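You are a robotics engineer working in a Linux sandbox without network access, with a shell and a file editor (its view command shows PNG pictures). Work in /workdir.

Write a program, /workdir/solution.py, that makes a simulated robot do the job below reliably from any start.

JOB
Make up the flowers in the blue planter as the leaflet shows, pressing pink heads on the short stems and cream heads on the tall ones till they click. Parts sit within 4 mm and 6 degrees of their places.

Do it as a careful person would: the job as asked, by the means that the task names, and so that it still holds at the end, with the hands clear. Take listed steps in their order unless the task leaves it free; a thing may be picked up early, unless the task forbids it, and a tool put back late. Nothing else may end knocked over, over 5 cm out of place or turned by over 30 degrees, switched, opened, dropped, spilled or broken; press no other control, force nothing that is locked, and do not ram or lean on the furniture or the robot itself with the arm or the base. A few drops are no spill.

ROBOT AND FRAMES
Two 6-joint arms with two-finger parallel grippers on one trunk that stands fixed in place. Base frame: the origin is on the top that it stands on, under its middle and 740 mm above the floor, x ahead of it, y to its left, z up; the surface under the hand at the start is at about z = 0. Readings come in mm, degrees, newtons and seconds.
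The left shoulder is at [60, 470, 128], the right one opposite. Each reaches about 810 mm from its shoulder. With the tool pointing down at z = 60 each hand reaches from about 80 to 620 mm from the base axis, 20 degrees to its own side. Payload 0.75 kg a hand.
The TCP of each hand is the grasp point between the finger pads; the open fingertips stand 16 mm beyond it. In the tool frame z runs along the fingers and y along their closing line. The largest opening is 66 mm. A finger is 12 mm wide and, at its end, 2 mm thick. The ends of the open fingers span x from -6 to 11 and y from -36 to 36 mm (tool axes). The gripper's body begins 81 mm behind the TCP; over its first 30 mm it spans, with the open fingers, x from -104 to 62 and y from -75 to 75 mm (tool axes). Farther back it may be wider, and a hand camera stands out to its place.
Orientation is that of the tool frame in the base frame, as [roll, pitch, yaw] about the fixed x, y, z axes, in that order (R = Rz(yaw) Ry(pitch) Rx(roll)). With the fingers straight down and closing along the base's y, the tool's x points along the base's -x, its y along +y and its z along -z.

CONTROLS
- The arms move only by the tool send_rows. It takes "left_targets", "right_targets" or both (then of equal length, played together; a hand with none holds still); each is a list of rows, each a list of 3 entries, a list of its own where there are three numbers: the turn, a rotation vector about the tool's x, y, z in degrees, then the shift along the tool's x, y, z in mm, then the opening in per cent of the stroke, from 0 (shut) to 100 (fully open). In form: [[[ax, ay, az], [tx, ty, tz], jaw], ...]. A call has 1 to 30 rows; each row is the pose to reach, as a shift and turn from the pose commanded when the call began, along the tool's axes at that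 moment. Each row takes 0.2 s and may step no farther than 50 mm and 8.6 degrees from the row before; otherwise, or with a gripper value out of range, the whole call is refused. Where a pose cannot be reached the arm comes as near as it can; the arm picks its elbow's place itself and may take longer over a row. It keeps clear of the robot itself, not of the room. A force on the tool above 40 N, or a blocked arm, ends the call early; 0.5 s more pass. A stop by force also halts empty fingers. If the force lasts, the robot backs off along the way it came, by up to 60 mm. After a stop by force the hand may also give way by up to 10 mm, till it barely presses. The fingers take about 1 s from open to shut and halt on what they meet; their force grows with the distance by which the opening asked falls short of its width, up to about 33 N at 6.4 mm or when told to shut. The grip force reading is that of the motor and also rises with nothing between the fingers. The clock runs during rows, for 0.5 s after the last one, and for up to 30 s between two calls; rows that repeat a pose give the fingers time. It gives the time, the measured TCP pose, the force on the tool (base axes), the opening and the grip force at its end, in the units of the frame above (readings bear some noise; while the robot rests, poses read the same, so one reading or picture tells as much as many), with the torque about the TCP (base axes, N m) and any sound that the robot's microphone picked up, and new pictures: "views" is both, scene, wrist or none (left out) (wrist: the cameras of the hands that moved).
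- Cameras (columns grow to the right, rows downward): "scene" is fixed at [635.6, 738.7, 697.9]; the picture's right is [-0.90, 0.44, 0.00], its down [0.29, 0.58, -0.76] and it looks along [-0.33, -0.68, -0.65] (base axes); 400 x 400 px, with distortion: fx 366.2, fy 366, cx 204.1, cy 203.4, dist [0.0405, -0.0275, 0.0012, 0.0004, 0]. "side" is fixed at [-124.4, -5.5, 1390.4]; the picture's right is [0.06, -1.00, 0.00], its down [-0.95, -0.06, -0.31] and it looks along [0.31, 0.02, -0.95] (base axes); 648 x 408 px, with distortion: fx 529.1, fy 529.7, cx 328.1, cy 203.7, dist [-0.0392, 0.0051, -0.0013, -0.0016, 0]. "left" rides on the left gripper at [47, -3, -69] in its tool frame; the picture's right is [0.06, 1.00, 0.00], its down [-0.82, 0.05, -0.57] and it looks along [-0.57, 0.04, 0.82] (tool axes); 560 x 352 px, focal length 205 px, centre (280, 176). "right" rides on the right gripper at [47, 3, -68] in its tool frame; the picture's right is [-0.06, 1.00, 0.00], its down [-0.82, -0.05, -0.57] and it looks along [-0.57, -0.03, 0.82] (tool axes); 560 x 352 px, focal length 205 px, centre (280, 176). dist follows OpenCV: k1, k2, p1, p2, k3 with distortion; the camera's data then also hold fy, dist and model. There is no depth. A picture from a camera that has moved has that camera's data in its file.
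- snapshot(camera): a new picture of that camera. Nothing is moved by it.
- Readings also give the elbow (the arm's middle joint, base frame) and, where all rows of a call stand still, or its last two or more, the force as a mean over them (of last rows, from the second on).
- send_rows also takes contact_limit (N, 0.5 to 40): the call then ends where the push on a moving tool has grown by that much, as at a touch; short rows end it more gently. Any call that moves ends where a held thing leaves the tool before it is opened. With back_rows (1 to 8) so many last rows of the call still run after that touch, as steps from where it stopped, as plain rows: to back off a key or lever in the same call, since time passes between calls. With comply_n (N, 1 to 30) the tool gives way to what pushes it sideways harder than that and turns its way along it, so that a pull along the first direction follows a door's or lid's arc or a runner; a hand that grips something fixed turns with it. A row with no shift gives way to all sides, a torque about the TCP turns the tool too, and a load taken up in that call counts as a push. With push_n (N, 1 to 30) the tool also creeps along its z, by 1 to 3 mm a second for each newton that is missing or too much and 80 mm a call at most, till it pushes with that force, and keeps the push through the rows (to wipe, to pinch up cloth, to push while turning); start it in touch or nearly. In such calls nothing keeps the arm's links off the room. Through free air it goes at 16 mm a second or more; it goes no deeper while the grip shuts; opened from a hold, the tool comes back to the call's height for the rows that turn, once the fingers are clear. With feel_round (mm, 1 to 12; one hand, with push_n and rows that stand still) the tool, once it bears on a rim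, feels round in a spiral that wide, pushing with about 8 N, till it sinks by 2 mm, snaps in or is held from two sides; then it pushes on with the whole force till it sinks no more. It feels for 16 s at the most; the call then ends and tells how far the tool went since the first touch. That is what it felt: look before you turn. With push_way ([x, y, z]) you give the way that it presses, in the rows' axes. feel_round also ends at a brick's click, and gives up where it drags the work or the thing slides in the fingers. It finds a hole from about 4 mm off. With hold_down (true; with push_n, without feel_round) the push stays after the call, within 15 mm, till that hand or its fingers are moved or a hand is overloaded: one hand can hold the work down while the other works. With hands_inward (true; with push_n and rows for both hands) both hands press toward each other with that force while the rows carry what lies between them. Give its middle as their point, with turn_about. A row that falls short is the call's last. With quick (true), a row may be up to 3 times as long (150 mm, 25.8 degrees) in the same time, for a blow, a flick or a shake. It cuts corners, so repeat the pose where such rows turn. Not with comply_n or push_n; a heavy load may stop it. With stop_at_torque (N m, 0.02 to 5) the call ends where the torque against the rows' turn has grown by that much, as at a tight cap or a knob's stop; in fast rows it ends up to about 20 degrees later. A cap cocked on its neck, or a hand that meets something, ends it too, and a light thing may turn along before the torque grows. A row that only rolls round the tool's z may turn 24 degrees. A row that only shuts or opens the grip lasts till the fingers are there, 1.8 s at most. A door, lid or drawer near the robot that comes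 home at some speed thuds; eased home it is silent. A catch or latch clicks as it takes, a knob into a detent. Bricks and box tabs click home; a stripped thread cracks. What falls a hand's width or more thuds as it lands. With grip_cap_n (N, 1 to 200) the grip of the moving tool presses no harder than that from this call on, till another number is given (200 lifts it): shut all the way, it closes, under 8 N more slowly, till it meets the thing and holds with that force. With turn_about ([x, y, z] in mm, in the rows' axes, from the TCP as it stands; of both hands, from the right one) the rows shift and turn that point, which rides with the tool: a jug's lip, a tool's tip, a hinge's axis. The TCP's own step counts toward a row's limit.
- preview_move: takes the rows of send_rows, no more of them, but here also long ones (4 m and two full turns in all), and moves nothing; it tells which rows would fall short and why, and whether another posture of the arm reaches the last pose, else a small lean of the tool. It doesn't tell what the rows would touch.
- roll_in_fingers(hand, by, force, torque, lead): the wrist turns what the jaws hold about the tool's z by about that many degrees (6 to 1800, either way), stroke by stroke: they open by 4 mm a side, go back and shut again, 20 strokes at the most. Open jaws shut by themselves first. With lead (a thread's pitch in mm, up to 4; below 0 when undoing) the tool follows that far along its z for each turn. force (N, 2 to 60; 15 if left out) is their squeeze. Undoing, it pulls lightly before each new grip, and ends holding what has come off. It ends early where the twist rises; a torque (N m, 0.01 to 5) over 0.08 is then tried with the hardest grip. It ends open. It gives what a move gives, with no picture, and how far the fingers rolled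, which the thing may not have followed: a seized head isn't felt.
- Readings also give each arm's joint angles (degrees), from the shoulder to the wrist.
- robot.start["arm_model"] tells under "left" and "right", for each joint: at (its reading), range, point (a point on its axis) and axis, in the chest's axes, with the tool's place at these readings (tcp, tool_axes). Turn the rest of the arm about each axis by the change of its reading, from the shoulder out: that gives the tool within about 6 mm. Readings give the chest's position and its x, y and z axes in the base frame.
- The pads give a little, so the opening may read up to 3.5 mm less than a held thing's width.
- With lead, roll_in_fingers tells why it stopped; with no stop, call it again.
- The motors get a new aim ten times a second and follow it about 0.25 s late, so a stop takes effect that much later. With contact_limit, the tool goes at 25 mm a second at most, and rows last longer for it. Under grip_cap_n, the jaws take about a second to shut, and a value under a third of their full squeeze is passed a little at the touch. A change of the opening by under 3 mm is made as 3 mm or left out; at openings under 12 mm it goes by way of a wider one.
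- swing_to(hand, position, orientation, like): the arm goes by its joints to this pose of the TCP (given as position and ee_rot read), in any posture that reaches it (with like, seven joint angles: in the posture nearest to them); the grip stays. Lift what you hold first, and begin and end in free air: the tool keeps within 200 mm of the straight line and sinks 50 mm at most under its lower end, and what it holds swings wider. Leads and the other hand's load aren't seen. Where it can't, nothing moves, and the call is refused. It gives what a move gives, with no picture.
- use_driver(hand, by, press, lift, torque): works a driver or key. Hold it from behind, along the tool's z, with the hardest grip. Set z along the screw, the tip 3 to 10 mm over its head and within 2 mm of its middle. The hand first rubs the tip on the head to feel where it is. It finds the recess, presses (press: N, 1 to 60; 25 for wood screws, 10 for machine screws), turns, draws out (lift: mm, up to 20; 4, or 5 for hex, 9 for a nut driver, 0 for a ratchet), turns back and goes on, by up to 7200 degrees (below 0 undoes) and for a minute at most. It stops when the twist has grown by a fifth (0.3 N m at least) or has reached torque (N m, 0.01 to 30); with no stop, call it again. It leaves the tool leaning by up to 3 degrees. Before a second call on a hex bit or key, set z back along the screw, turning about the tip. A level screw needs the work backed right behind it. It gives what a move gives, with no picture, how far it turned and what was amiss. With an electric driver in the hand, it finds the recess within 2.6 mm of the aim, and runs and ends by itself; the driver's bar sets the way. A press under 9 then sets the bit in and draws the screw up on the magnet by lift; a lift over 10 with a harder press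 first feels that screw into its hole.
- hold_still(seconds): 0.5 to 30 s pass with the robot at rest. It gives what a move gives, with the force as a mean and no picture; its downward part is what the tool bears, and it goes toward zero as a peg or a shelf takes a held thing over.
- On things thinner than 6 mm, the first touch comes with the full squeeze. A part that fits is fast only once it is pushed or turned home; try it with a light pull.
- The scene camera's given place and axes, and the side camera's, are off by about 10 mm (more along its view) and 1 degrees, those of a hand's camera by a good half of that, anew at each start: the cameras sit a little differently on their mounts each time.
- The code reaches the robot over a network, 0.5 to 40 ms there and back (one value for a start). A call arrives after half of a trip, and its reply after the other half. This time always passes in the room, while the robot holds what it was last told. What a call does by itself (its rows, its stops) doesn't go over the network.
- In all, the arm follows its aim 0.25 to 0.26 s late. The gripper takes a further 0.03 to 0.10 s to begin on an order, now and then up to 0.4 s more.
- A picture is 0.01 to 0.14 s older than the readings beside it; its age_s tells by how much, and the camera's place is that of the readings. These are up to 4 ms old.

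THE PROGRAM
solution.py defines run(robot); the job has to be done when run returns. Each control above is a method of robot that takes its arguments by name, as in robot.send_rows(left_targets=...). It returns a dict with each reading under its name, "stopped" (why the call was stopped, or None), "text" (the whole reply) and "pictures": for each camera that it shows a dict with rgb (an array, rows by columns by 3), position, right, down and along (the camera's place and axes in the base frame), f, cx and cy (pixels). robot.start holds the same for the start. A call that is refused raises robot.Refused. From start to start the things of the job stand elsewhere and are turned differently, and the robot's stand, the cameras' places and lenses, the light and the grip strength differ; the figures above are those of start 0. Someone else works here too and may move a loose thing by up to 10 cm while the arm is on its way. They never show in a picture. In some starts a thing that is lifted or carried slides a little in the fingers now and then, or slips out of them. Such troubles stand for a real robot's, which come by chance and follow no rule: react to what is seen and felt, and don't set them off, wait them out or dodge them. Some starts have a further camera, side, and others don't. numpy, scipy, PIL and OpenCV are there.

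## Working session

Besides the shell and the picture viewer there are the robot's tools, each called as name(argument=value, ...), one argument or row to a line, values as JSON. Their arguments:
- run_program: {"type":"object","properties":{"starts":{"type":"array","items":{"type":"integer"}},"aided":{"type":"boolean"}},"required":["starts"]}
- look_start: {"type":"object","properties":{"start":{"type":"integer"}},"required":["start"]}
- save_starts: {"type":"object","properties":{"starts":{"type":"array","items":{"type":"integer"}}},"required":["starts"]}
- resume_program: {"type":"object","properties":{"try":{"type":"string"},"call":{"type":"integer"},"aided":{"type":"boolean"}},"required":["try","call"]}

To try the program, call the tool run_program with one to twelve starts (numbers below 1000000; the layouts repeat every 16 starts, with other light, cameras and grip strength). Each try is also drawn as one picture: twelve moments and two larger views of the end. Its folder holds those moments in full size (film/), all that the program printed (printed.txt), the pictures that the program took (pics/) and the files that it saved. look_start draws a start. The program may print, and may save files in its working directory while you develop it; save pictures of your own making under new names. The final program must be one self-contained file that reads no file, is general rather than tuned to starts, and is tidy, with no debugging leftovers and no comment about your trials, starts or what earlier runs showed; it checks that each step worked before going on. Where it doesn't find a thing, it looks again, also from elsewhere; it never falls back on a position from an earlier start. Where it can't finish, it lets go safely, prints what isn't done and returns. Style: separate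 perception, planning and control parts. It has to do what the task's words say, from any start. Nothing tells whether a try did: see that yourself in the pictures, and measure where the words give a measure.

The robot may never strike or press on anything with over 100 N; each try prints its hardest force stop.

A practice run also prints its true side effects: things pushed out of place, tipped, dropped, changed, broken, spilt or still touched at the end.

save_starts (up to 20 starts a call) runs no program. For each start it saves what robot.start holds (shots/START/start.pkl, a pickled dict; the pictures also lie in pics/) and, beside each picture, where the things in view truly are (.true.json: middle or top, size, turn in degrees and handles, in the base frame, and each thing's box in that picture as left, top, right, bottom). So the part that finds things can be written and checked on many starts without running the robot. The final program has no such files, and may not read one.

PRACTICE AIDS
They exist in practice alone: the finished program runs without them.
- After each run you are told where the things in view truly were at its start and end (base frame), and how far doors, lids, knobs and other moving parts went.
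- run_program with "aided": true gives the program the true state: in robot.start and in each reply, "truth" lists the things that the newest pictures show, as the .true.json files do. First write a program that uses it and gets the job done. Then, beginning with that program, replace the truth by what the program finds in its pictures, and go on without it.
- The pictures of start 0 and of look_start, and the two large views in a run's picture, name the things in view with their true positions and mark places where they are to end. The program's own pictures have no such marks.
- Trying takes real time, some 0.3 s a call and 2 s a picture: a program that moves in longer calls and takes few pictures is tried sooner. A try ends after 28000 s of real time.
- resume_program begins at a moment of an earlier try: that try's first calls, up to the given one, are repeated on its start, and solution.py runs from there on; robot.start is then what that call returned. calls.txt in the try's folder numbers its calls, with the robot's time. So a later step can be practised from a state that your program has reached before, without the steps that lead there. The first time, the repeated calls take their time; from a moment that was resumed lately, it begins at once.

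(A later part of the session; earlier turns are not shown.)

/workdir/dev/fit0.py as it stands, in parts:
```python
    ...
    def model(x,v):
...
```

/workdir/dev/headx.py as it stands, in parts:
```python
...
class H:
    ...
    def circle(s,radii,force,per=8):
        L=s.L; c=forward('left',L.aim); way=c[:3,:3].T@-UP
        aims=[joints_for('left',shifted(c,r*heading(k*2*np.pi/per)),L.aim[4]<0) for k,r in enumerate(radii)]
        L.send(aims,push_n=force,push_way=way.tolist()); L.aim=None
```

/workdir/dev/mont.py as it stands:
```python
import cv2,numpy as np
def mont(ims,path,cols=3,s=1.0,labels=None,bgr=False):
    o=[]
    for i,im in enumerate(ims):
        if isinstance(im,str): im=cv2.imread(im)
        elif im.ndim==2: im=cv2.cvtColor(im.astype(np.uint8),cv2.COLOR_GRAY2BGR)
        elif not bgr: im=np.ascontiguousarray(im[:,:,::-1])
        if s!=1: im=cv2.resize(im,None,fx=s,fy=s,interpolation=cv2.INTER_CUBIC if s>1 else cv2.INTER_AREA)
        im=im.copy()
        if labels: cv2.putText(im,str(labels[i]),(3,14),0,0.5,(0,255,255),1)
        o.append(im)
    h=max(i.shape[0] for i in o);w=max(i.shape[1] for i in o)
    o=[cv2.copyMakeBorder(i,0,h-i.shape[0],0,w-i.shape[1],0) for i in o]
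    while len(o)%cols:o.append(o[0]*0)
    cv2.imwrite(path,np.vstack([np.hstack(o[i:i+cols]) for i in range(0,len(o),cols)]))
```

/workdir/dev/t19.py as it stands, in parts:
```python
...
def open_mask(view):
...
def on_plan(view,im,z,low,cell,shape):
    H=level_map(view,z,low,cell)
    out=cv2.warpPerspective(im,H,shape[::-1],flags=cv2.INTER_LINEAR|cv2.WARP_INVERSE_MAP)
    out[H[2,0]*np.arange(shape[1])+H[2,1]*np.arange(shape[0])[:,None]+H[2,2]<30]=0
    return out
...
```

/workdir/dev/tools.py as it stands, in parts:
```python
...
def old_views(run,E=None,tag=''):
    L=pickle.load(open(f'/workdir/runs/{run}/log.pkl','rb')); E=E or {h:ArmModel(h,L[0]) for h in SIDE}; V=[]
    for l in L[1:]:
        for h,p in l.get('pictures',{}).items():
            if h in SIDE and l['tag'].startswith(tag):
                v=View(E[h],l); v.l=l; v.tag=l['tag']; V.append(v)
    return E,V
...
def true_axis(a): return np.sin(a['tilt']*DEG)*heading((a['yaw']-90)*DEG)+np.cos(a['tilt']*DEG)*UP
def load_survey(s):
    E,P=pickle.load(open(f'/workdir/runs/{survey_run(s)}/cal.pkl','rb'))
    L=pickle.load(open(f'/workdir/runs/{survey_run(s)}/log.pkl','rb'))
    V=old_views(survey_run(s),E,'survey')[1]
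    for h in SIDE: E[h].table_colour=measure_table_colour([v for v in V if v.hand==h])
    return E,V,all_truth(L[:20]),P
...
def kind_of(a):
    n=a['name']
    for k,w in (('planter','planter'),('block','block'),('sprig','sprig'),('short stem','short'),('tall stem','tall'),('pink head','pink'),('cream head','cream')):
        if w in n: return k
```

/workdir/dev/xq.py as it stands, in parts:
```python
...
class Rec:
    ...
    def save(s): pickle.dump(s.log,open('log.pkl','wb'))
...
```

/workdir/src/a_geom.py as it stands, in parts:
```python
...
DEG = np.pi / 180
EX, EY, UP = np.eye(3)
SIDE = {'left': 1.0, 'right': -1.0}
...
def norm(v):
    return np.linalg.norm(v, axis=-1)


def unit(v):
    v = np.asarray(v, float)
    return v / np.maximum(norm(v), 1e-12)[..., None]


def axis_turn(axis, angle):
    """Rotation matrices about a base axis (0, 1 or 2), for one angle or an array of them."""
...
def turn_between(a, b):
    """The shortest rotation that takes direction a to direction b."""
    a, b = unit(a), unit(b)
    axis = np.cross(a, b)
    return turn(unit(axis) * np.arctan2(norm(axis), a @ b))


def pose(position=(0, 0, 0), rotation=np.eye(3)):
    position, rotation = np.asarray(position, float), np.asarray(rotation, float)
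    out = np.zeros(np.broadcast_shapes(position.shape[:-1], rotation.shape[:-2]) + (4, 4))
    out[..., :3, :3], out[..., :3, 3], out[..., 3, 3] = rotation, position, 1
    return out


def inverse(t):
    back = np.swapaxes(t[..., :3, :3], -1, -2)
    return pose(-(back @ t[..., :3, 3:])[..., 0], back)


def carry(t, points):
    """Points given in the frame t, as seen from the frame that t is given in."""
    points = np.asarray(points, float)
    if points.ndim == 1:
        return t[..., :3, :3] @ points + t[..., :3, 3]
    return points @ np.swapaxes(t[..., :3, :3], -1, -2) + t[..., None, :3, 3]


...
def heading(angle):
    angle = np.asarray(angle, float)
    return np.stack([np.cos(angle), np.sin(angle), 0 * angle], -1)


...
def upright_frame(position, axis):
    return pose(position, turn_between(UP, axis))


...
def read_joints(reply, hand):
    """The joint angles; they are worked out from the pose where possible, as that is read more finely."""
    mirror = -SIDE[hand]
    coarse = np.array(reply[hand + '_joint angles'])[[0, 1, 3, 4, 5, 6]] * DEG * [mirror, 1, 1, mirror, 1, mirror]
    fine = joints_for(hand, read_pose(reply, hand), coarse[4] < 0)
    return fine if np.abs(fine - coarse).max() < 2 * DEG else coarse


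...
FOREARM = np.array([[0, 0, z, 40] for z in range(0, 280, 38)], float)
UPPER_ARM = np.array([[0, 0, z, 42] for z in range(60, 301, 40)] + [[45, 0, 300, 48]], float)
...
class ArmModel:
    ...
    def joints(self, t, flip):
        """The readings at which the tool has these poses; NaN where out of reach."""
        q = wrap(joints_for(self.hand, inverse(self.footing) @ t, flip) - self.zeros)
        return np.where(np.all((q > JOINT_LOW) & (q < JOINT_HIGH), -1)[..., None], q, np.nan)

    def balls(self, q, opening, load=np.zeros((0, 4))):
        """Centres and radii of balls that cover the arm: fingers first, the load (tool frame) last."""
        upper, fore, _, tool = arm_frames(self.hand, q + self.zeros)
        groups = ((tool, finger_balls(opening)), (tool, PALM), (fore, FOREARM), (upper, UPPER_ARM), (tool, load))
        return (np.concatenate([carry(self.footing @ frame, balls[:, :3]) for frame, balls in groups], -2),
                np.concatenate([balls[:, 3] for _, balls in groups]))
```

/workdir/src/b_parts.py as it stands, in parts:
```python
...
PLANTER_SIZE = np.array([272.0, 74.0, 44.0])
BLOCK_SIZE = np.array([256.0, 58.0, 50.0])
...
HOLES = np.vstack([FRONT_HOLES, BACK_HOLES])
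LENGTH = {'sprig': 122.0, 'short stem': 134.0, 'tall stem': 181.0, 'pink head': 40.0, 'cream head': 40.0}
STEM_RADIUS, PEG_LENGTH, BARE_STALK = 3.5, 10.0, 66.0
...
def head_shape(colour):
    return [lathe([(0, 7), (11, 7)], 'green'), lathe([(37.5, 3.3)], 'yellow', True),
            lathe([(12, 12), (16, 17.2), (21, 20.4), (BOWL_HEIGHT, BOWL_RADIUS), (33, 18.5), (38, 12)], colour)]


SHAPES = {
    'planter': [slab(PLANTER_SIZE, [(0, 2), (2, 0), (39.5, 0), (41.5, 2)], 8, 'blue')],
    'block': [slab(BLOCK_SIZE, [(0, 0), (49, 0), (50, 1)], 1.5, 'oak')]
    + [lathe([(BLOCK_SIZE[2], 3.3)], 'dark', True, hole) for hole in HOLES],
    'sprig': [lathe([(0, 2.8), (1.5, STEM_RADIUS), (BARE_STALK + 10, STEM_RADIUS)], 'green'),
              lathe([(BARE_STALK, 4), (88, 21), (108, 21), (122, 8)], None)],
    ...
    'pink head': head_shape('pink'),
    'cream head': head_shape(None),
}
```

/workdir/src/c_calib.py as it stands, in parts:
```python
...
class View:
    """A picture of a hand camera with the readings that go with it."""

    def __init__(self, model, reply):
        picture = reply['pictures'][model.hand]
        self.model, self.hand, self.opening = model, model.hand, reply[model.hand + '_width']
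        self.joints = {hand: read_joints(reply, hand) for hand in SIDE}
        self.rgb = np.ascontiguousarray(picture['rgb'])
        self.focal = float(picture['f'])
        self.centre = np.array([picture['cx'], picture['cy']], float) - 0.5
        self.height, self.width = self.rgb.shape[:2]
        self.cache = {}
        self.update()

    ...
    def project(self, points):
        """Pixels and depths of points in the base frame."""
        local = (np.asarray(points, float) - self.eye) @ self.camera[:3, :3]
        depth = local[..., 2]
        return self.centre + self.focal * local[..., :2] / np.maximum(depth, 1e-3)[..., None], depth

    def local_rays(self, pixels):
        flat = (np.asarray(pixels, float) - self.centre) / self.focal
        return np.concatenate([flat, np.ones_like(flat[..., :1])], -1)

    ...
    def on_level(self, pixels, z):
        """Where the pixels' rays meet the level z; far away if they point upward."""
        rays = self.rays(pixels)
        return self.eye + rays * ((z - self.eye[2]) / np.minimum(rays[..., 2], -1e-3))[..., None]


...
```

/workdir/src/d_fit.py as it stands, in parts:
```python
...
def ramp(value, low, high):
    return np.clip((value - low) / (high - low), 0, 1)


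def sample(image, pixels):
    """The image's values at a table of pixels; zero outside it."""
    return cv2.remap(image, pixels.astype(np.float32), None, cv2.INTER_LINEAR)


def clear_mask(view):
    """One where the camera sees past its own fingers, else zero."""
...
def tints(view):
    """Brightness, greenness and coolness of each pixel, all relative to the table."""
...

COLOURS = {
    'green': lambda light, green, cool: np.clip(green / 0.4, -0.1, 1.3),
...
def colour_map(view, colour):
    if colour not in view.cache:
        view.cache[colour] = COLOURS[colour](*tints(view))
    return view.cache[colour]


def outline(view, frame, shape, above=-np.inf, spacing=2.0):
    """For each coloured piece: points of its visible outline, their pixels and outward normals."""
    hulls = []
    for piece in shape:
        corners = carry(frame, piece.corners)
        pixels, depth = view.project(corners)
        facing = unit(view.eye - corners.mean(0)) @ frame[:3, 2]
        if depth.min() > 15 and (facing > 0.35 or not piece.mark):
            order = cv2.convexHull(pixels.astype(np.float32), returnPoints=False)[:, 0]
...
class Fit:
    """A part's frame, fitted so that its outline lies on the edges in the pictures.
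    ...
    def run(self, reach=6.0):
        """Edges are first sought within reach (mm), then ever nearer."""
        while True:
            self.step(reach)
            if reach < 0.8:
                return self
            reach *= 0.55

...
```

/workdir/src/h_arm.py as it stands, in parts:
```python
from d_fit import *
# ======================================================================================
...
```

View /workdir/v/a.png

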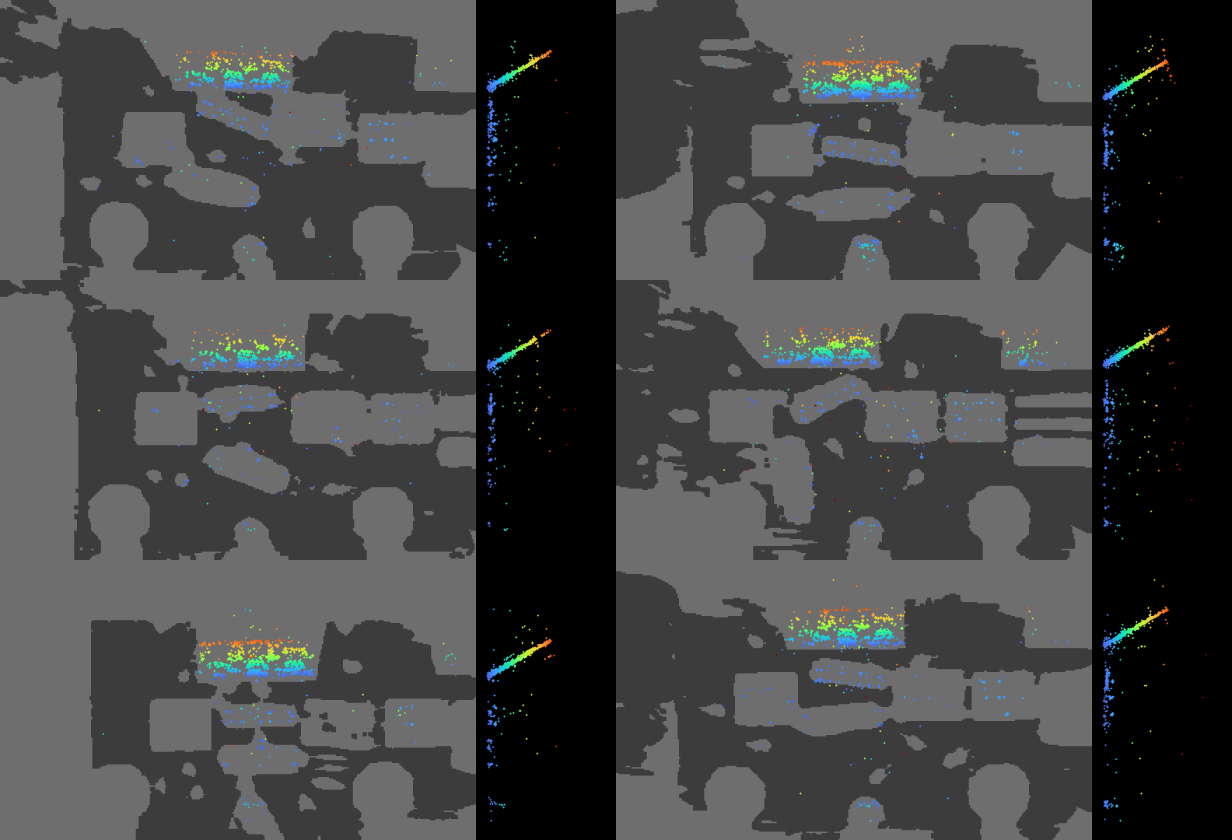

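```bash
cd /workdir
cat > dev/t21.py <<'EOF'
from t19 import *
import t19
def votes(V,colours,low,high,cell,least):
    shape=tuple(np.ceil((high[:2]-low[:2])/cell).astype(int)); ims=[]
    for v in V:
        px=np.stack(np.meshgrid(np.arange(v.width),np.arange(v.height)),-1)
        w=np.clip((330/v.project(v.on_level(px,30))[1])**2,.1,1)*open_mask(v)
        ims.append((255*w[...,None]*np.dstack([colour_map(v,c) for c in colours]+[np.ones_like(w)]).clip(0,1)).astype(np.uint8))
    out=[]
    for z in np.arange(low[2],high[2],cell):
        tot=np.zeros(shape+(len(colours)+1,),np.float32)
        for v,im in zip(V,ims): cv2.accumulate(on_plan(v,im,z,low[:2],cell,shape),tot)
        sh=tot[...,:-1]/(tot[...,-1:]+40); i,j=np.nonzero(sh.max(2)>least)
        out.append(np.c_[low[:2]+cell*np.c_[i,j],0*i+z,sh[i,j]])
    return np.vstack(out)
if __name__=='__main__':
  ims=[]
  for s in map(int,sys.argv[1:]):
    t19.MODELS,V,T,P=load_survey(s); t=time.process_time()
    C=votes(V,['stalk','leaf','pink'],np.array([-60,-560,0.]),np.array([800,800,200.]),3.,.25); print(s,len(C),time.process_time()-t); np.save(f'/tmp/votes{s}.npy',C)
    im=np.zeros((287+70,454,3),np.uint8)
    for ch,k in((1,3),(2,4),(0,5)):
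        val=np.clip((C[:,k]-.25)/.5*255,0,255).astype(np.uint8); j=((C[:,1]+560)/3).astype(int)
        np.maximum.at(im[...,ch],(((C[:,0]+60)/3).astype(int),j),val); np.maximum.at(im[...,ch],((C[:,2]/3).astype(int)+288,j),val)
    ims.append(im[::-1,::-1])
  mont(ims,'/workdir/v/a.png',2,1.4,sys.argv[1:])
EOF
cd dev; OMP_NUM_THREADS=1 python t21.py 1 3 12 5
```

```text
1 102587 9.090515455
3 106962 8.538379944999999
12 92012 8.723755093000001
5 81265 8.712437388000001
```

View /workdir/v/a.png

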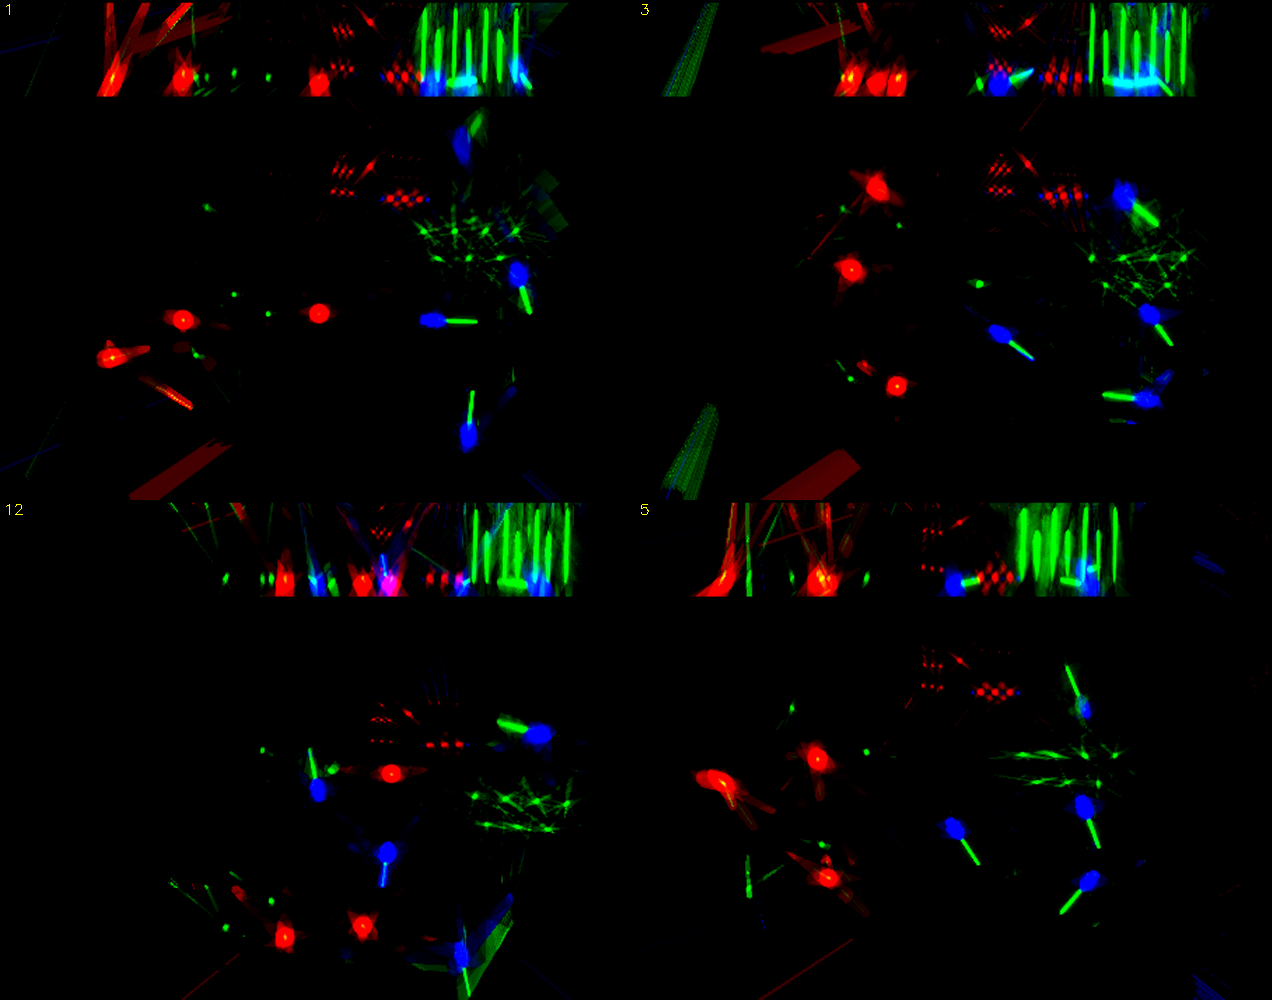

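```bash
cd /workdir; cat > dev/t22.py <<'EOF'
from t19 import *
ims=[]
for s,p in ((3,(388,62,20)),(12,(425,112,20)),(1,(378,300,30)),(2,(460,140,20))):
    E,V,T,P=load_survey(s); p=np.array(p,float)
    W=sorted([v for v in V if sample(clear_mask(v),v.project(p)[0][None,None])[0,0]==1],key=lambda v:norm(v.eye-p))[:8]
    for v in W:
        c,d=v.project(p); r=int(48*205/d)
        im=cv2.getRectSubPix(np.clip(v.rgb*(150/v.model.table_colour),0,255).astype(np.uint8),(2*r,2*r),tuple(c))
        ims.append(cv2.resize(im,(150,150),interpolation=cv2.INTER_CUBIC))
mont(ims,'/workdir/v/a.png',8)
EOF
cd dev; OMP_NUM_THREADS=1 python t22.py
```

```text
(no output)
```

View /workdir/v/a.png

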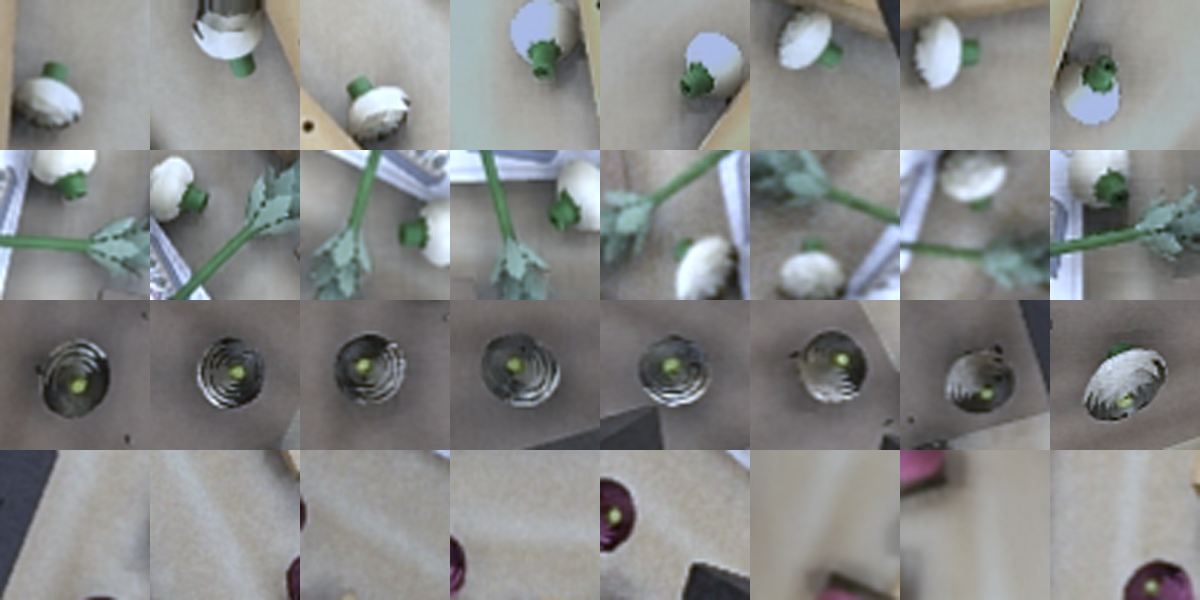

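```bash
cd /workdir; python - <<'EOF'
s=open('src/d_fit.py').read()
a=s.index("COLOURS = {"); b=s.index("def outline(")
s=s[:a]+'''def standing_out(light):
    """How much brighter or darker each pixel is than its wider surroundings."""
    small = np.clip(128 + 64 * light[::4, ::4], 0, 255).astype(np.uint8)
    return light - (cv2.resize(cv2.medianBlur(small, 25), light.shape[::-1]) - np.float32(128)) / 64


COLOURS = {
    'green': lambda light, green, cool: np.clip(green / 0.4, -0.1, 1.3),
    'stalk': lambda light, green, cool: ramp(green, 0.08, 0.2) * ramp(green - 0.8 * cool, 0.14, 0.28),
    'leaf': lambda light, green, cool: ramp(green, 0.07, 0.14) * ramp(0.8 * cool - green, -0.4, -0.22),
    'yellow': lambda light, green, cool: ramp(green, 0.08, 0.2) * np.minimum(np.exp(light), 1.3),
    'pink': lambda light, green, cool: ramp(-green, 0.08, 0.4),
    'cream': lambda light, green, cool: ramp(np.abs(standing_out(light) + 0.05), 0.12, 0.3) * ramp(green, -0.3, -0.15),
    'blue': lambda light, green, cool: ramp(cool, 0.2, 0.4) * ramp(light, -1.6, -1.2),
    'oak': lambda light, green, cool: ramp(-cool, 0.04, 0.16) * ramp(-np.abs(green), -0.2, -0.1),
    'dark': lambda light, green, cool: ramp(cv2.dilate(light, np.ones((9, 9))) - light, 0.15, 1.0),
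}


def colour_map(view, colour):
    if colour not in view.cache:
        view.cache[colour] = COLOURS[colour](*tints(view))
    return view.cache[colour]


'''+s[b:]
open('src/d_fit.py','w').write(s)
s=open('src/c_calib.py').read()
s=s.replace('''    def __init__(self, model, reply):
        picture = reply['pictures'][model.hand]
        self.model, self.hand, self.opening = model, model.hand, reply[model.hand + '_width']
''','''    def __init__(self, models, hand, reply):
        picture = reply['pictures'][hand]
        self.models, self.model, self.hand, self.opening = models, models[hand], hand, reply[hand + '_width']
''')
s=s.replace("self.joints = {hand: read_joints(reply, hand) for hand in SIDE}","self.joints = {name: read_joints(reply, name) for name in SIDE}")
open('src/c_calib.py','w').write(s)
s=open('dev/tools.py').read()
s=s.replace("v=View(E[h],l)","v=View(E,h,l)")
open('dev/tools.py','w').write(s)
s=open('src/b_parts.py').read()
s=s.replace("'cream head': head_shape(None)","'cream head': head_shape('cream')")
s+='''

class Thing:
    """A part, and where it is believed to be."""

    def __init__(self, kind, frame):
        self.kind, self.frame = kind, frame

    @property
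    def axis(self):
        return self.frame[:3, 2]

    def at(self, height):
        """The point on its axis so far from its foot."""
        return self.frame[:3, 3] + height * self.axis

    @property
    def middle(self):
        return self.at(LENGTH[self.kind] / 2)

    @property
    def corners(self):
        return carry(self.frame, np.vstack([piece.corners for piece in SHAPES[self.kind]]))
'''
s=s.replace("LENGTH = {'sprig': 122.0, 'short stem': 134.0, 'tall stem': 181.0, 'pink head': 40.0, 'cream head': 40.0}",
"LENGTH = {'planter': 44.0, 'block': 50.0, 'sprig': 122.0, 'short stem': 134.0, 'tall stem': 181.0,\n          'pink head': 40.0, 'cream head': 40.0}")
open('src/b_parts.py','w').write(s)
EOF
cat > src/e_find.py <<'EOF'
from d_fit import *
# ======================================================================================
# Perception: finding the parts
# ======================================================================================


def sphere_directions(count):
    z = 1 - (np.arange(count) + 0.5) * 2 / count
    return heading(np.arange(count) * 2.39996) * np.sqrt(1 - z ** 2)[:, None] + z[:, None] * UP


def lattice(low, high, step):
    return np.stack(np.meshgrid(*[np.arange(a, b + 1e-6, step) for a, b in zip(low, high)], indexing='ij'), -1)


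def open_mask(view):
    """One where neither the fingers nor an arm are in the camera's way, else zero."""
    mask = clear_mask(view).astype(np.uint8)
    for hand, model in view.models.items():
        centres, radii = model.balls(view.joints[hand], 40)
        first = -len(FOREARM) - len(UPPER_ARM) if hand == view.hand else 0
        for pixel, depth, radius in zip(*view.project(centres[first:]), radii[first:]):
            if depth > radius and np.abs(pixel).max() < 2000:
                size = 1.1 * radius * view.focal / depth * np.sqrt(norm(view.local_rays(pixel)))
                cv2.circle(mask, pixel.astype(int), int(size + 2), 0, -1)
    return mask


class Evidence:
    """Tells for points in space by how many pictures a colour is borne out there, less those that deny it."""

    NEUTRAL, SCALE = 70, 200.0

    def __init__(self, views):
        self.views, self.maps = views, {}
        for view in views:
            mask = open_mask(view)
            for colour in ('stalk', 'leaf', 'pink', 'cream', 'oak', 'blue'):
                amount = (self.SCALE * COLOURS[colour](*tints(view))).astype(np.uint8)
                self.maps.setdefault(colour, []).append(np.where(mask, amount, np.uint8(self.NEUTRAL)))
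            view.cache.pop('tints')

    def support(self, colour, points, slack=0, shown=None):
        """slack widens the colour by so many pixels; shown(eye) tells which points a camera can see."""
        flat = np.zeros((int(np.ceil(points.size / 3 / 500)) * 500, 3), np.float32)
        flat[:points.size // 3] = points.reshape(-1, 3)
        total = np.zeros(points.shape[:-1], np.float32)
        for view, image in zip(self.views, self.maps[colour]):
            if slack:
                image = cv2.dilate(image, np.ones((2 * slack + 1, 2 * slack + 1), np.uint8))
            x, y, depth = cv2.split(cv2.transform(flat.reshape(-1, 500, 3), inverse(view.camera)[:3]))
            scale = np.float32(view.focal) / np.maximum(depth, np.float32(1e-3))
            amount = cv2.remap(image, x * scale + np.float32(view.centre[0]), y * scale + np.float32(view.centre[1]),
                               cv2.INTER_LINEAR, borderValue=self.NEUTRAL)
            vote = (amount - np.float32(self.NEUTRAL)) * np.minimum(scale * 2.3, 1) ** 2 * (depth > 40)
            total += vote.ravel()[:total.size].reshape(total.shape) * (1 if shown is None else shown(view.eye))
        return total / self.SCALE

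    def peaks(self, colour, low, high, least):
        """Points of a 3 mm lattice with at least this support."""
        coarse = lattice(low, high, 9.0).reshape(-1, 3)
        coarse = coarse[self.support(colour, coarse, 4) > least]
        fine = (coarse[:, None] + lattice([-3] * 3, [3] * 3, 3.0).reshape(-1, 3)).reshape(-1, 3)
        return fine[self.support(colour, fine) > least] if len(fine) else fine

    def explain(self, thing):
        """Makes the pixels that a known thing covers count neither for nor against anything else."""
        for k, view in enumerate(self.views):
            for piece in SHAPES[thing.kind]:
                pixels, depth = view.project(carry(thing.frame, piece.corners))
                if depth.min() > 20:
                    hull = cv2.convexHull(pixels.astype(np.float32)).round().astype(np.int32)
                    for images in self.maps.values():
                        cv2.fillConvexPoly(images[k], hull, self.NEUTRAL)
                        cv2.polylines(images[k], [hull], True, self.NEUTRAL, 4)


def fit_thing(thing, views, reach, slack=1.0):
    """Fits a loose thing to the views that see it best; slack scales how far it may be off."""
    def closeness(view):
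        pixel, depth = view.project(thing.middle)
        return (depth > 30) * sample(clear_mask(view), pixel[None, None])[0, 0] / norm(view.eye - thing.middle)

    spread = {'planter': [4, 4, 1, 0.2, 0.2, 2], 'block': [4, 4, 2, 1, 1, 2]}.get(thing.kind, [3, 3, 3, 4, 4, 0.1])
    above = -np.inf
    if thing.kind == 'planter':
        above = thing.at(35)[2]
    elif 'stem' in thing.kind and thing.axis[2] > 0.95:
        above = thing.at(55)[2]
    best = sorted(views, key=closeness, reverse=True)[:10]
    return Fit(SHAPES[thing.kind], thing.frame, best, slack * np.array(spread),
               (0, 0, LENGTH[thing.kind] / 2), thing.frame[:3, :3], above=above).run(reach)


def best_fit(kind, frames, views, reach, slack):
    fit = max((fit_thing(Thing(kind, frame), views, reach, slack) for frame in frames), key=lambda f: f.agreement)
    return Thing(kind, fit.frame), fit.agreement


def find_box(evidence, kind, low, high):
    """The planter or the block, as the patch of its colour and size; None if there is none."""
    colour, size, level = ('blue', PLANTER_SIZE, 36) if kind == 'planter' else ('oak', BLOCK_SIZE, 46)
    spots = lattice([*low[:2], level], [*high[:2], level], 4.0)[:, :, 0]
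    support = np.clip(evidence.support(colour, spots), -2, 2)
    found = []
    for angle in np.arange(0, 180, 4) * DEG:
        local = np.abs(lattice([-160, -160, 0], [160, 160, 0], 4.0)[:, :, 0] @ axis_turn(2, angle))
        outside = (local - size / 2)[..., :2].max(2)
        kernel = (outside < 0) - 0.6 * ((outside > 8) & (outside < 24))
        score = cv2.filter2D(support, -1, kernel / (outside < 0).sum(), borderType=cv2.BORDER_CONSTANT)
        found.append((score.max(), angle, spots.reshape(-1, 3)[score.argmax()] * [1, 1, 0]))
    score, angle, centre = max(found, key=lambda entry: entry[0])
    if score < 0.7:
        return None
    frames = [pose(centre, axis_turn(2, angle + flip)) for flip in (0, np.pi)[:1 + (kind == 'block')]]
    thing, agreement = best_fit(kind, frames, evidence.views, 10, 1.5)
    return thing if agreement > 0.25 else None


def trace_line(evidence, point):
    """The green line through a point: a point on it, its direction, and its two ends from there."""
    ways = sphere_directions(700)
    way = ways[evidence.support('stalk', point + ways[:, None] * np.arange(-6, 43, 4)[:, None]).sum(1).argmax()]
    along = np.arange(-201, 202, 3.0)
    for _ in range(3):
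        across = lattice([-4, -4, 0], [4, 4, 0], 2.0).reshape(-1, 3) @ turn_between(UP, way).T
        spots = point + along[:, None, None] * way + across
        support = evidence.support('stalk', spots)
        summed = np.cumsum(support.max(1) - 0.3 * support[len(along) // 2].max())
        first, last = summed[:len(along) // 2].argmin() + 1, len(along) // 2 + summed[len(along) // 2:].argmax()
        spots, weight = spots[first:last + 1].reshape(-1, 3), np.maximum(support[first:last + 1].ravel(), 1e-3) ** 2
        ends = point + along[[first, last], None] * way
        if along[last] - along[first] < 30:
            break
        middle = np.average(spots, 0, weight)
        way = np.linalg.eigh(np.cov(spots.T, aweights=weight))[1][:, 2]
        point = middle + (point - middle) @ way * way
    return point, way, np.sort((ends - point) @ way)


def name_rod(evidence, point, way, ends):
    """What a green line is: a sprig, a stem or (None) neither."""
    along = np.arange(-250, 251, 2.0)
    ring = 9 * heading(np.arange(6) * np.pi / 3) @ turn_between(UP, way).T
    line = point + along[:, None] * way
    stalk, leaves = evidence.support('stalk', line), np.median(evidence.support('leaf', line[:, None] + ring), 1)
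    sprigs = []
    for sign in (1, -1):
        for foot in along[np.abs(along - ends[int(sign < 0)]) < 40]:
            height = sign * (along - foot)
            leafy = leaves[(height > 80) & (height < 110)].mean()
            bare = stalk[(height > 0) & (height < BARE_STALK)].mean() - 0.3 * stalk[np.abs(height + 7) < 7].mean()
            sprigs.append((leafy + bare, leafy, upright_frame(point + foot * way, sign * way)))
    _, leafy, frame = max(sprigs, key=lambda entry: entry[0])
    if leafy > 0.3:
        return best_fit('sprig', [frame], evidence.views, 3, 1)
    bottom, top = sorted(point + ends[:, None] * way, key=lambda end: end[2])
    way, length = unit(top - bottom), ends[1] - ends[0]
    between = (LENGTH['short stem'] + LENGTH['tall stem']) / 2
    if way[2] > 0.95 and top[2] > 120:
        kind = 'short stem' if top[2] - 7 < between else 'tall stem'
        return best_fit(kind, [upright_frame(top - LENGTH[kind] * way, way)], evidence.views, 4, 1)
    if length > 100:
        kind = 'short stem' if length < between else 'tall stem'
        frames = [upright_frame((top + bottom - sign * LENGTH[kind] * way) / 2, sign * way) for sign in (1, -1)]
        return best_fit(kind, frames, evidence.views, 4, 1)
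    return None, 0


def name_head(evidence, point):
    """The head that a green spot belongs to, as its disc or its socket; None if there is no bowl."""
    axes = np.vstack([UP, sphere_directions(120)])
    axes, feet = np.vstack([axes, axes]), np.vstack([point - 36 * axes, point - 7 * axes])
    possible = (feet + 25 * axes)[:, 2] > 12
    axes, feet = axes[possible], feet[possible]
    centres = feet + 25 * axes
    green = (evidence.support('stalk', feet + 37 * axes, 1, lambda eye: (unit(eye - centres) * axes).sum(1) > 0.45)
             + evidence.support('stalk', feet + 5 * axes, 0, lambda eye: (unit(eye - centres) * axes).sum(1) < 0.35))
    rings = np.array([15 * heading(np.arange(8) * np.pi / 4) @ turn_between(UP, axis).T for axis in axes])
    pink, cream = (evidence.support(colour, centres[:, None] + rings).mean(1) for colour in ('pink', 'cream'))
    kind, bowl = ('pink head', pink) if pink.max() > 0.5 * max(cream.max(), 1) else ('cream head', cream)
    best = np.argsort(-green - bowl)[:3]
    if bowl[best[0]] < 0:
        return None, 0
    return best_fit(kind, [upright_frame(feet[k], axes[k]) for k in best], evidence.views, 4, 1.5)


def find_small_parts(evidence, low, high, allowed):
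    """Sprigs, stems and heads in a box of space, the clearest first; allowed(points) rules places out."""
    things, spots = [], evidence.peaks('stalk', low, high, 0.9)
    spots = spots[allowed(spots)]
    for _ in range(45):
        support = evidence.support('stalk', spots) if len(spots) else np.zeros(0)
        spots, support = spots[support > 0.9], support[support > 0.9]
        if not len(spots):
            break
        spot = spots[support.argmax()]
        point, way, ends = trace_line(evidence, spot)
        thing, agreement = name_rod(evidence, point, way, ends) if ends[1] - ends[0] > 40 else (None, 0)
        if agreement < 0.3 and spot[2] < 110:
            near = norm(spots - spot) < 8
            thing, agreement = name_head(evidence, np.average(spots[near], 0, support[near] ** 2))
        print('   ', spot, round(float(support.max()), 1), ends.round(), thing and thing.kind, round(float(agreement), 2)) if DEBUG else None
        if agreement > 0.3:
            things.append(thing)
            evidence.explain(thing)
        spots = spots[norm(spots - spot) > 14]
    return things
DEBUG = False
EOF
sed -i 's/from d_fit import/from e_find import/' src/h_arm.py
cat > dev/t23.py <<'EOF'
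from tools import *
import e_find
e_find.DEBUG='-v' in sys.argv
for s in map(int,[a for a in sys.argv[1:] if a[0]!='-']):
    E,V,T,P=load_survey(s); t=time.process_time()
    ev=Evidence(V); lo,hi=np.array([-60,-600,0.]),np.array([800,820,200.]); t1=time.process_time()
    boxes=[find_box(ev,k,lo,hi) for k in('planter','block')]; t2=time.process_time()
    from scipy.spatial import cKDTree
    tree=cKDTree(P[(P[:,2]>55)&(P[:,0]>450)&(P[:,1]>-150)])
    things=[b for b in boxes if b]+find_small_parts(ev,lo,hi,lambda p:tree.query(p)[0]>25)
    print('LAYOUT',s,'t',np.round([t1-t,t2-t1,time.process_time()-t2],1),{k:sum(a.kind==k for a in things) for k in SHAPES}.values())
    O=np.median([min((a.middle-np.array(b['centre']) for a in things),key=norm) for b in T if kind_of(b)],0)
    used=set()
    for b in T:
        k=kind_of(b)
        if not k: continue
        c=[a for a in things if a.kind==k]
        a=min(c,key=lambda a:norm(a.middle-b['centre']),default=None)
        e=a.middle-b['centre']-O if a else np.ones(3)*99
        if norm(e)<15: used.add(a)
        ang=np.degrees(np.arccos(np.clip(a.axis@true_axis(b),-1,1))) if a else 0
        if norm(e)>4 or ang>5: print('  BAD',k,b['centre'],e,round(ang))
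    for a in things:
        if a not in used: print('  extra',a.kind,a.middle.round(),'tilt',round(np.degrees(np.arccos(a.axis[2]))))
EOF
cd dev; OMP_NUM_THREADS=1 python t23.py 0 3 -v
```

```text
    [555.  -9.  30.] 12.8 [-30.  39.] sprig 0.99
    [ 453. -207.   63.] 12.5 [-126.   33.] tall stem 0.97
    [321. -45.  33.] 12.3 [-30.  33.] sprig 1.0
    [ 393. -177.  111.] 12.2 [-78.  30.] short stem 0.99
    [336. 114.  42.] 10.6 [-6.  9.] cream head 0.79
    [ 249. -285.   30.] 10.4 [-42.  30.] sprig 1.0
    [ 549. -177.   33.] 10.4 [-12.  54.] sprig 0.93
    [ 399. -243.   96.] 9.9 [-63.  45.] short stem 0.99
    [ 447. -141.   45.] 9.6 [-12. 144.] tall stem 0.99
    [ 402. -306.  129.] 9.0 [-96.  12.] short stem 0.98
    [ 462. -339.  126.] 9.0 [-96.  63.] tall stem 0.97
    [ 462. -276.  177.] 8.7 [-12. 147.] tall stem 0.96
    [513. 201.  42.] 6.1 [-6.  9.] cream head 0.81
    [285. 276.  42.] 6.1 [-3. 12.] cream head 0.78
    [441. 471.  51.] 3.8 [-6.  6.] pink head 0.96
    [372. 459.  54.] 3.8 [-3. 12.] pink head 0.96
    [207. 381.  42.] 3.6 [-6.  3.] cream head 0.72
    [174. 300.  39.] 2.7 [-3.  6.] pink head 0.91
LAYOUT 0 t [0.5 1.6 3. ] dict_values([1, 1, 4, 3, 4, 3, 4])
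  BAD sprig [250.0, -300.0, 26.0] [-1.14  1.26 -1.24] 7
  BAD sprig [541.0, -31.0, 26.0] [ 1.56 -1.95  1.85] 7
  BAD pink head [171.0, 300.0, 20.0] [4.68 2.68 0.4 ] 2
  BAD pink head [366.0, 465.0, 30.0] [5.94 0.27 1.99] 0
  BAD pink head [433.0, 474.0, 30.0] [ 6.64 -0.02  1.9 ] 0
  extra cream head [338. 115.  23.] tilt 1
  extra cream head [513. 199.  24.] tilt 1
  extra cream head [287. 280.  23.] tilt 1
  extra cream head [206. 384.  23.] tilt 3
    [273.  -3.  36.] 12.4 [-6. 60.] sprig 1.0
    [ 399. -207.   99.] 11.7 [-69.  42.] short stem 1.0
    [ 456. -240.   66.] 11.7 [-120.   36.] tall stem 0.97
    [ 453. -174.   33.] 9.6 [-153.    3.] tall stem 0.9
    [399.  63.  30.] 9.4 [-9. 15.] cream head 0.64
    [ 549. -294.   30.] 9.2 [-39.  33.] sprig 0.96
    [ 294. -330.   21.] 9.0 [-30.  36.] sprig 0.98
    [ 399. -339.   78.] 9.0 [-48.  60.] short stem 0.93
    [ 453. -372.   39.] 8.6 [-147.   12.] tall stem 0.94
    [ 165. -207.   33.] 8.5 [-6. 66.] sprig 1.0
    [ 399. -273.   60.] 8.3 [-33.  78.] short stem 0.93
    [ 456. -309.  117.] 8.3 [-87.  69.] tall stem 0.98
    [195. 339.  42.] 5.9 [-3.  9.] cream head 0.83
    [528. 237.  39.] 5.6 [-6.  6.] cream head 0.82
    [564. 357.  39.] 4.3 [-6.  9.] cream head 0.77
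    [183. 240.  39.] 3.9 [-3.  9.] pink head 0.95
    [432. 339.  48.] 3.3 [-3.  3.] pink head 0.96
LAYOUT 3 t [0.5 1.7 3.6] dict_values([1, 1, 4, 3, 4, 2, 4])
  BAD sprig [280.0, -4.0, 34.0] [0.39 0.43 0.8 ] 118
  BAD sprig [317.0, -316.0, 33.0] [0.7  0.49 0.48] 113
  BAD pink head [614.0, 286.0, 20.0] [-176.2    54.25   11.86] 1
  extra cream head [403.  79.  23.] tilt 108
  extra cream head [198. 341.  22.] tilt 5
  extra cream head [528. 237.  22.] tilt 7
  extra cream head [563. 358.  22.] tilt 1
```

```bash
cd /workdir; python - <<'EOF'
s=open('src/e_find.py').read()
a=s.index("def name_head("); 
s=s[:a]+'''def name_head(evidence, point, heights):
    """The head that has the point on its axis at one of these heights; None if there is no bowl."""
    axes = np.vstack([UP, sphere_directions(120)])
    axes, feet = np.vstack([axes] * len(heights)), np.vstack([point - height * axes for height in heights])
    possible = (feet + 25 * axes)[:, 2] > 10
    if not possible.any():
        return None, 0
    axes, feet = axes[possible], feet[possible]
    centres = feet + 25 * axes
    green = (evidence.support('stalk', feet + 37 * axes, 1, lambda eye: (unit(eye - centres) * axes).sum(1) > 0.45)
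             + evidence.support('stalk', feet + 5 * axes, 0, lambda eye: (unit(eye - centres) * axes).sum(1) < 0.35))
    rings = np.array([15 * heading(np.arange(8) * np.pi / 4) @ turn_between(UP, axis).T for axis in axes])
    pink, cream = (evidence.support(colour, centres[:, None] + rings).mean(1) for colour in ('pink', 'cream'))
    kind, bowl = ('pink head', pink) if pink.max() > 0.5 * max(cream.max(), 1) else ('cream head', cream)
    best = np.argsort(-green - bowl)[:3]
    if bowl[best[0]] < 0:
        return None, 0
    return best_fit(kind, [upright_frame(feet[k], axes[k]) for k in best], evidence.views, 4, 1.5)


def find_small_parts(evidence, low, high, allowed):
    """Sprigs, stems and heads in a box of space, the clearest first; allowed(points) rules places out."""
    things = []
    for colour, size, heights in (('stalk', 8, (36, 7)), ('pink', 25, (25,))):
        spots = evidence.peaks(colour, low, high, 0.9)
        spots = spots[allowed(spots) & ((colour == 'stalk') | (spots[:, 2] < 90))]
        for _ in range(40):
            support = evidence.support(colour, spots)
            spots, support = spots[support > 0.9], support[support > 0.9]
            if not len(spots):
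                break
            spot, thing, agreement = spots[support.argmax()], None, 0
            if colour == 'stalk':
                thing, agreement = name_rod(evidence, *trace_line(evidence, spot))
            if agreement < LEAST_AGREEMENT and spot[2] < 110:
                near = norm(spots - spot) < size
                thing, agreement = name_head(evidence, np.average(spots[near], 0, support[near] ** 4), heights)
            print('   ', colour, spot, round(float(support.max()), 1), thing and thing.kind, round(float(agreement), 2)) if DEBUG else None
            if agreement >= LEAST_AGREEMENT:
                things.append(thing)
                evidence.explain(thing)
            spots = spots[norm(spots - spot) > 1.7 * size]
    return things
DEBUG = False
'''
s=s.replace('''    along = np.arange(-250, 251, 2.0)
    ring''','''    if ends[1] - ends[0] < 40:
        return None, 0
    along = np.arange(-250, 251, 2.0)
    ring''')
s=s.replace('''        flat = np.zeros((int(np.ceil(points.size / 3 / 500)) * 500, 3), np.float32)''','''        flat = np.zeros(((points.size // 1500 + 1) * 500, 3), np.float32)''')
s=s.replace("return fine[self.support(colour, fine) > least] if len(fine) else fine","return fine[self.support(colour, fine) > least]")
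s=s.replace('''

def sphere_directions''','''
LEAST_AGREEMENT = 0.35


def sphere_directions''')
open('src/e_find.py','w').write(s)
s=open('dev/t23.py').read()
s=s.replace("if norm(e)>4 or ang>5: print('  BAD',k,b['centre'],e,round(ang))","if norm(e)>8 or (abs(np.degrees(np.arccos(a.axis[2]))-b['tilt'])>4): print('  BAD',k,b['centre'],b['tilt'],e,round(ang),np.degrees(np.arccos(a.axis[2])).round())")
s=s.replace("    for a in things:\n        if a not in used: print('  extra',a.kind,a.middle.round(),'tilt',round(np.degrees(np.arccos(a.axis[2]))))","    print('  extra',[(a.kind[:5],*a.middle.round().astype(int).tolist(),round(np.degrees(np.arccos(a.axis[2])))) for a in things if a not in used]); pickle.dump(things,open(f'/tmp/things{s}.pkl','wb'))")
s=s.replace("{k:sum(a.kind==k for a in things) for k in SHAPES}.values()","[sum(a.kind==k for a in things) for k in SHAPES]")
open('dev/t23.py','w').write(s)
EOF
cd dev; (OMP_NUM_THREADS=1 python t23.py 0 1 2 3 4 5 6 7 > /tmp/a.txt 2>&1 &  OMP_NUM_THREADS=1 python t23.py 8 9 10 11 12 13 14 15 > /tmp/b.txt 2>&1; wait); cat /tmp/a.txt /tmp/b.txt
```

```text
LAYOUT 0 t [0.3 1.2 4.1] [1, 1, 4, 3, 4, 3, 4]
  extra [('cream', 338, 115, 23, 1), ('cream', 513, 199, 24, 1), ('cream', 287, 280, 23, 1), ('cream', 206, 384, 23, 3)]
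LAYOUT 1 t [0.6 1.7 4. ] [1, 1, 4, 3, 4, 3, 4]
  BAD sprig [733.0, -204.0, 16.0] 78 [-13.19   0.83   5.5 ] 28 74.0
  BAD pink head [237.0, 562.0, 20.0] 0 [8.25 1.86 1.25] 1 1.0
  extra [('cream', 337, 226, 23, 1), ('cream', 379, 299, 33, 2), ('cream', 249, 381, 23, 4), ('cream', 565, 357, 23, 3)]
LAYOUT 2 t [0.4 1.7 4.6] [1, 1, 4, 3, 4, 3, 4]
  BAD pink head [544.0, 297.0, 20.0] 0 [-3.1   0.72  1.27] 8 8.0
  extra [('cream', 319, 170, 21, 99), ('cream', 448, 7, 20, 1), ('cream', 192, 352, 20, 4), ('cream', 240, 461, 21, 0)]
LAYOUT 3 t [0.3 1.5 4.4] [1, 1, 4, 3, 4, 3, 4]
  BAD pink head [614.0, 286.0, 20.0] 0 [-0.7  -1.01  2.87] 13 13.0
  extra [('cream', 402, 79, 23, 108), ('cream', 198, 342, 22, 5), ('cream', 528, 237, 22, 7), ('cream', 563, 358, 22, 1)]
LAYOUT 4 t [0.4 1.6 3.6] [1, 1, 4, 3, 4, 3, 3]
  BAD pink head [539.0, 604.0, 20.0] 0 [ 1.97 -0.86  2.7 ] 6 6.0
  extra [('cream', 377, 291, 22, 1), ('cream', 190, 286, 21, 1), ('cream', 159, 599, 21, 1)]
LAYOUT 5 t [0.4 1.4 3.9] [1, 1, 4, 3, 4, 3, 4]
  BAD pink head [195.0, 391.0, 20.0] 0 [ 5.49  0.28 -0.54] 5 5.0
  extra [('cream', 470, 308, 22, 5), ('cream', 565, 468, 21, 4), ('cream', 271, 403, 21, 3), ('cream', 176, 559, 20, 2)]
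LAYOUT 6 t [0.4 1.5 3.9] [1, 1, 4, 3, 4, 3, 4]
  BAD pink head [559.0, 439.0, 20.0] 0 [-1.73  0.59 -0.13] 7 7.0
  extra [('cream', 212, 349, 12, 21), ('cream', 464, 194, 20, 4), ('cream', 373, 251, 21, 103), ('cream', 361, 587, 20, 2)]
LAYOUT 7 t [0.4 1.4 3.3] [1, 1, 4, 3, 4, 3, 4]
  extra [('cream', 404, 282, 32, 3), ('cream', 439, 368, 32, 1), ('cream', 420, 438, 32, 0), ('cream', 591, 390, 22, 1)]
LAYOUT 8 t [0.5 1.9 4.3] [1, 1, 4, 3, 4, 3, 4]
  BAD pink head [217.0, 373.0, 20.0] 0 [-2.   -1.22  0.56] 4 4.0
  extra [('cream', 395, 201, 33, 2), ('cream', 469, -34, 23, 1), ('cream', 151, 259, 21, 3), ('cream', 469, 128, 23, 4)]
LAYOUT 9 t [0.5 1.5 4.3] [1, 1, 4, 3, 4, 3, 4]
  BAD block [435.0, 120.0, 25.0] 0 [  1.19 -30.46   1.93] 2 2.0
  extra [('block', 436, 87, 28, 2), ('cream', 520, 182, 23, 1), ('cream', 530, 300, 23, 4), ('cream', 314, 469, 32, 0), ('cream', 330, 613, 22, 4)]
LAYOUT 10 t [0.5 1.3 3.2] [1, 1, 4, 3, 4, 3, 4]
  BAD pink head [86.0, 294.0, 20.0] 0 [-2.15 -1.39 -0.37] 7 7.0
  extra [('cream', 484, 173, 24, 1), ('cream', 416, 307, 34, 2), ('cream', 282, 351, 33, 6), ('cream', 402, 466, 23, 1)]
LAYOUT 11 t [0.5 1.8 4.3] [1, 1, 4, 3, 4, 3, 4]
  extra [('cream', 263, 132, 20, 1), ('cream', 389, 320, 29, 6), ('cream', 115, 244, 21, 3), ('cream', 603, 287, 18, 3)]
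LAYOUT 12 t [0.4 1.5 4.2] [1, 1, 4, 3, 4, 3, 4]
  extra [('cream', 437, 78, 21, 110), ('cream', 151, 220, 20, 1), ('cream', 474, 238, 19, 3), ('cream', 94, 318, 21, 1)]
LAYOUT 13 t [0.4 1.4 3.8] [1, 1, 4, 3, 4, 3, 4]
  extra [('cream', 498, 48, 22, 1), ('cream', 366, 470, 33, 1), ('cream', 526, 402, 23, 4), ('cream', 451, 398, 33, 1)]
LAYOUT 14 t [0.4 1.5 3.6] [1, 1, 4, 3, 4, 3, 4]
  BAD pink head [513.0, 404.0, 20.0] 0 [ 0.41 -0.65  0.22] 5 5.0
  extra [('cream', 243, 300, 17, 121), ('cream', 401, 318, 30, 6), ('cream', 448, 401, 30, 2), ('cream', 253, 574, 19, 3)]
LAYOUT 15 t [0.5 1.8 3.4] [1, 1, 4, 3, 4, 3, 5]
  extra [('cream', 465, 427, 33, 2), ('cream', 317, 306, 33, 6), ('cream', 276, 399, 23, 1), ('cream', 665, 399, 14, 69), ('cream', 662, 391, 24, 2)]
```

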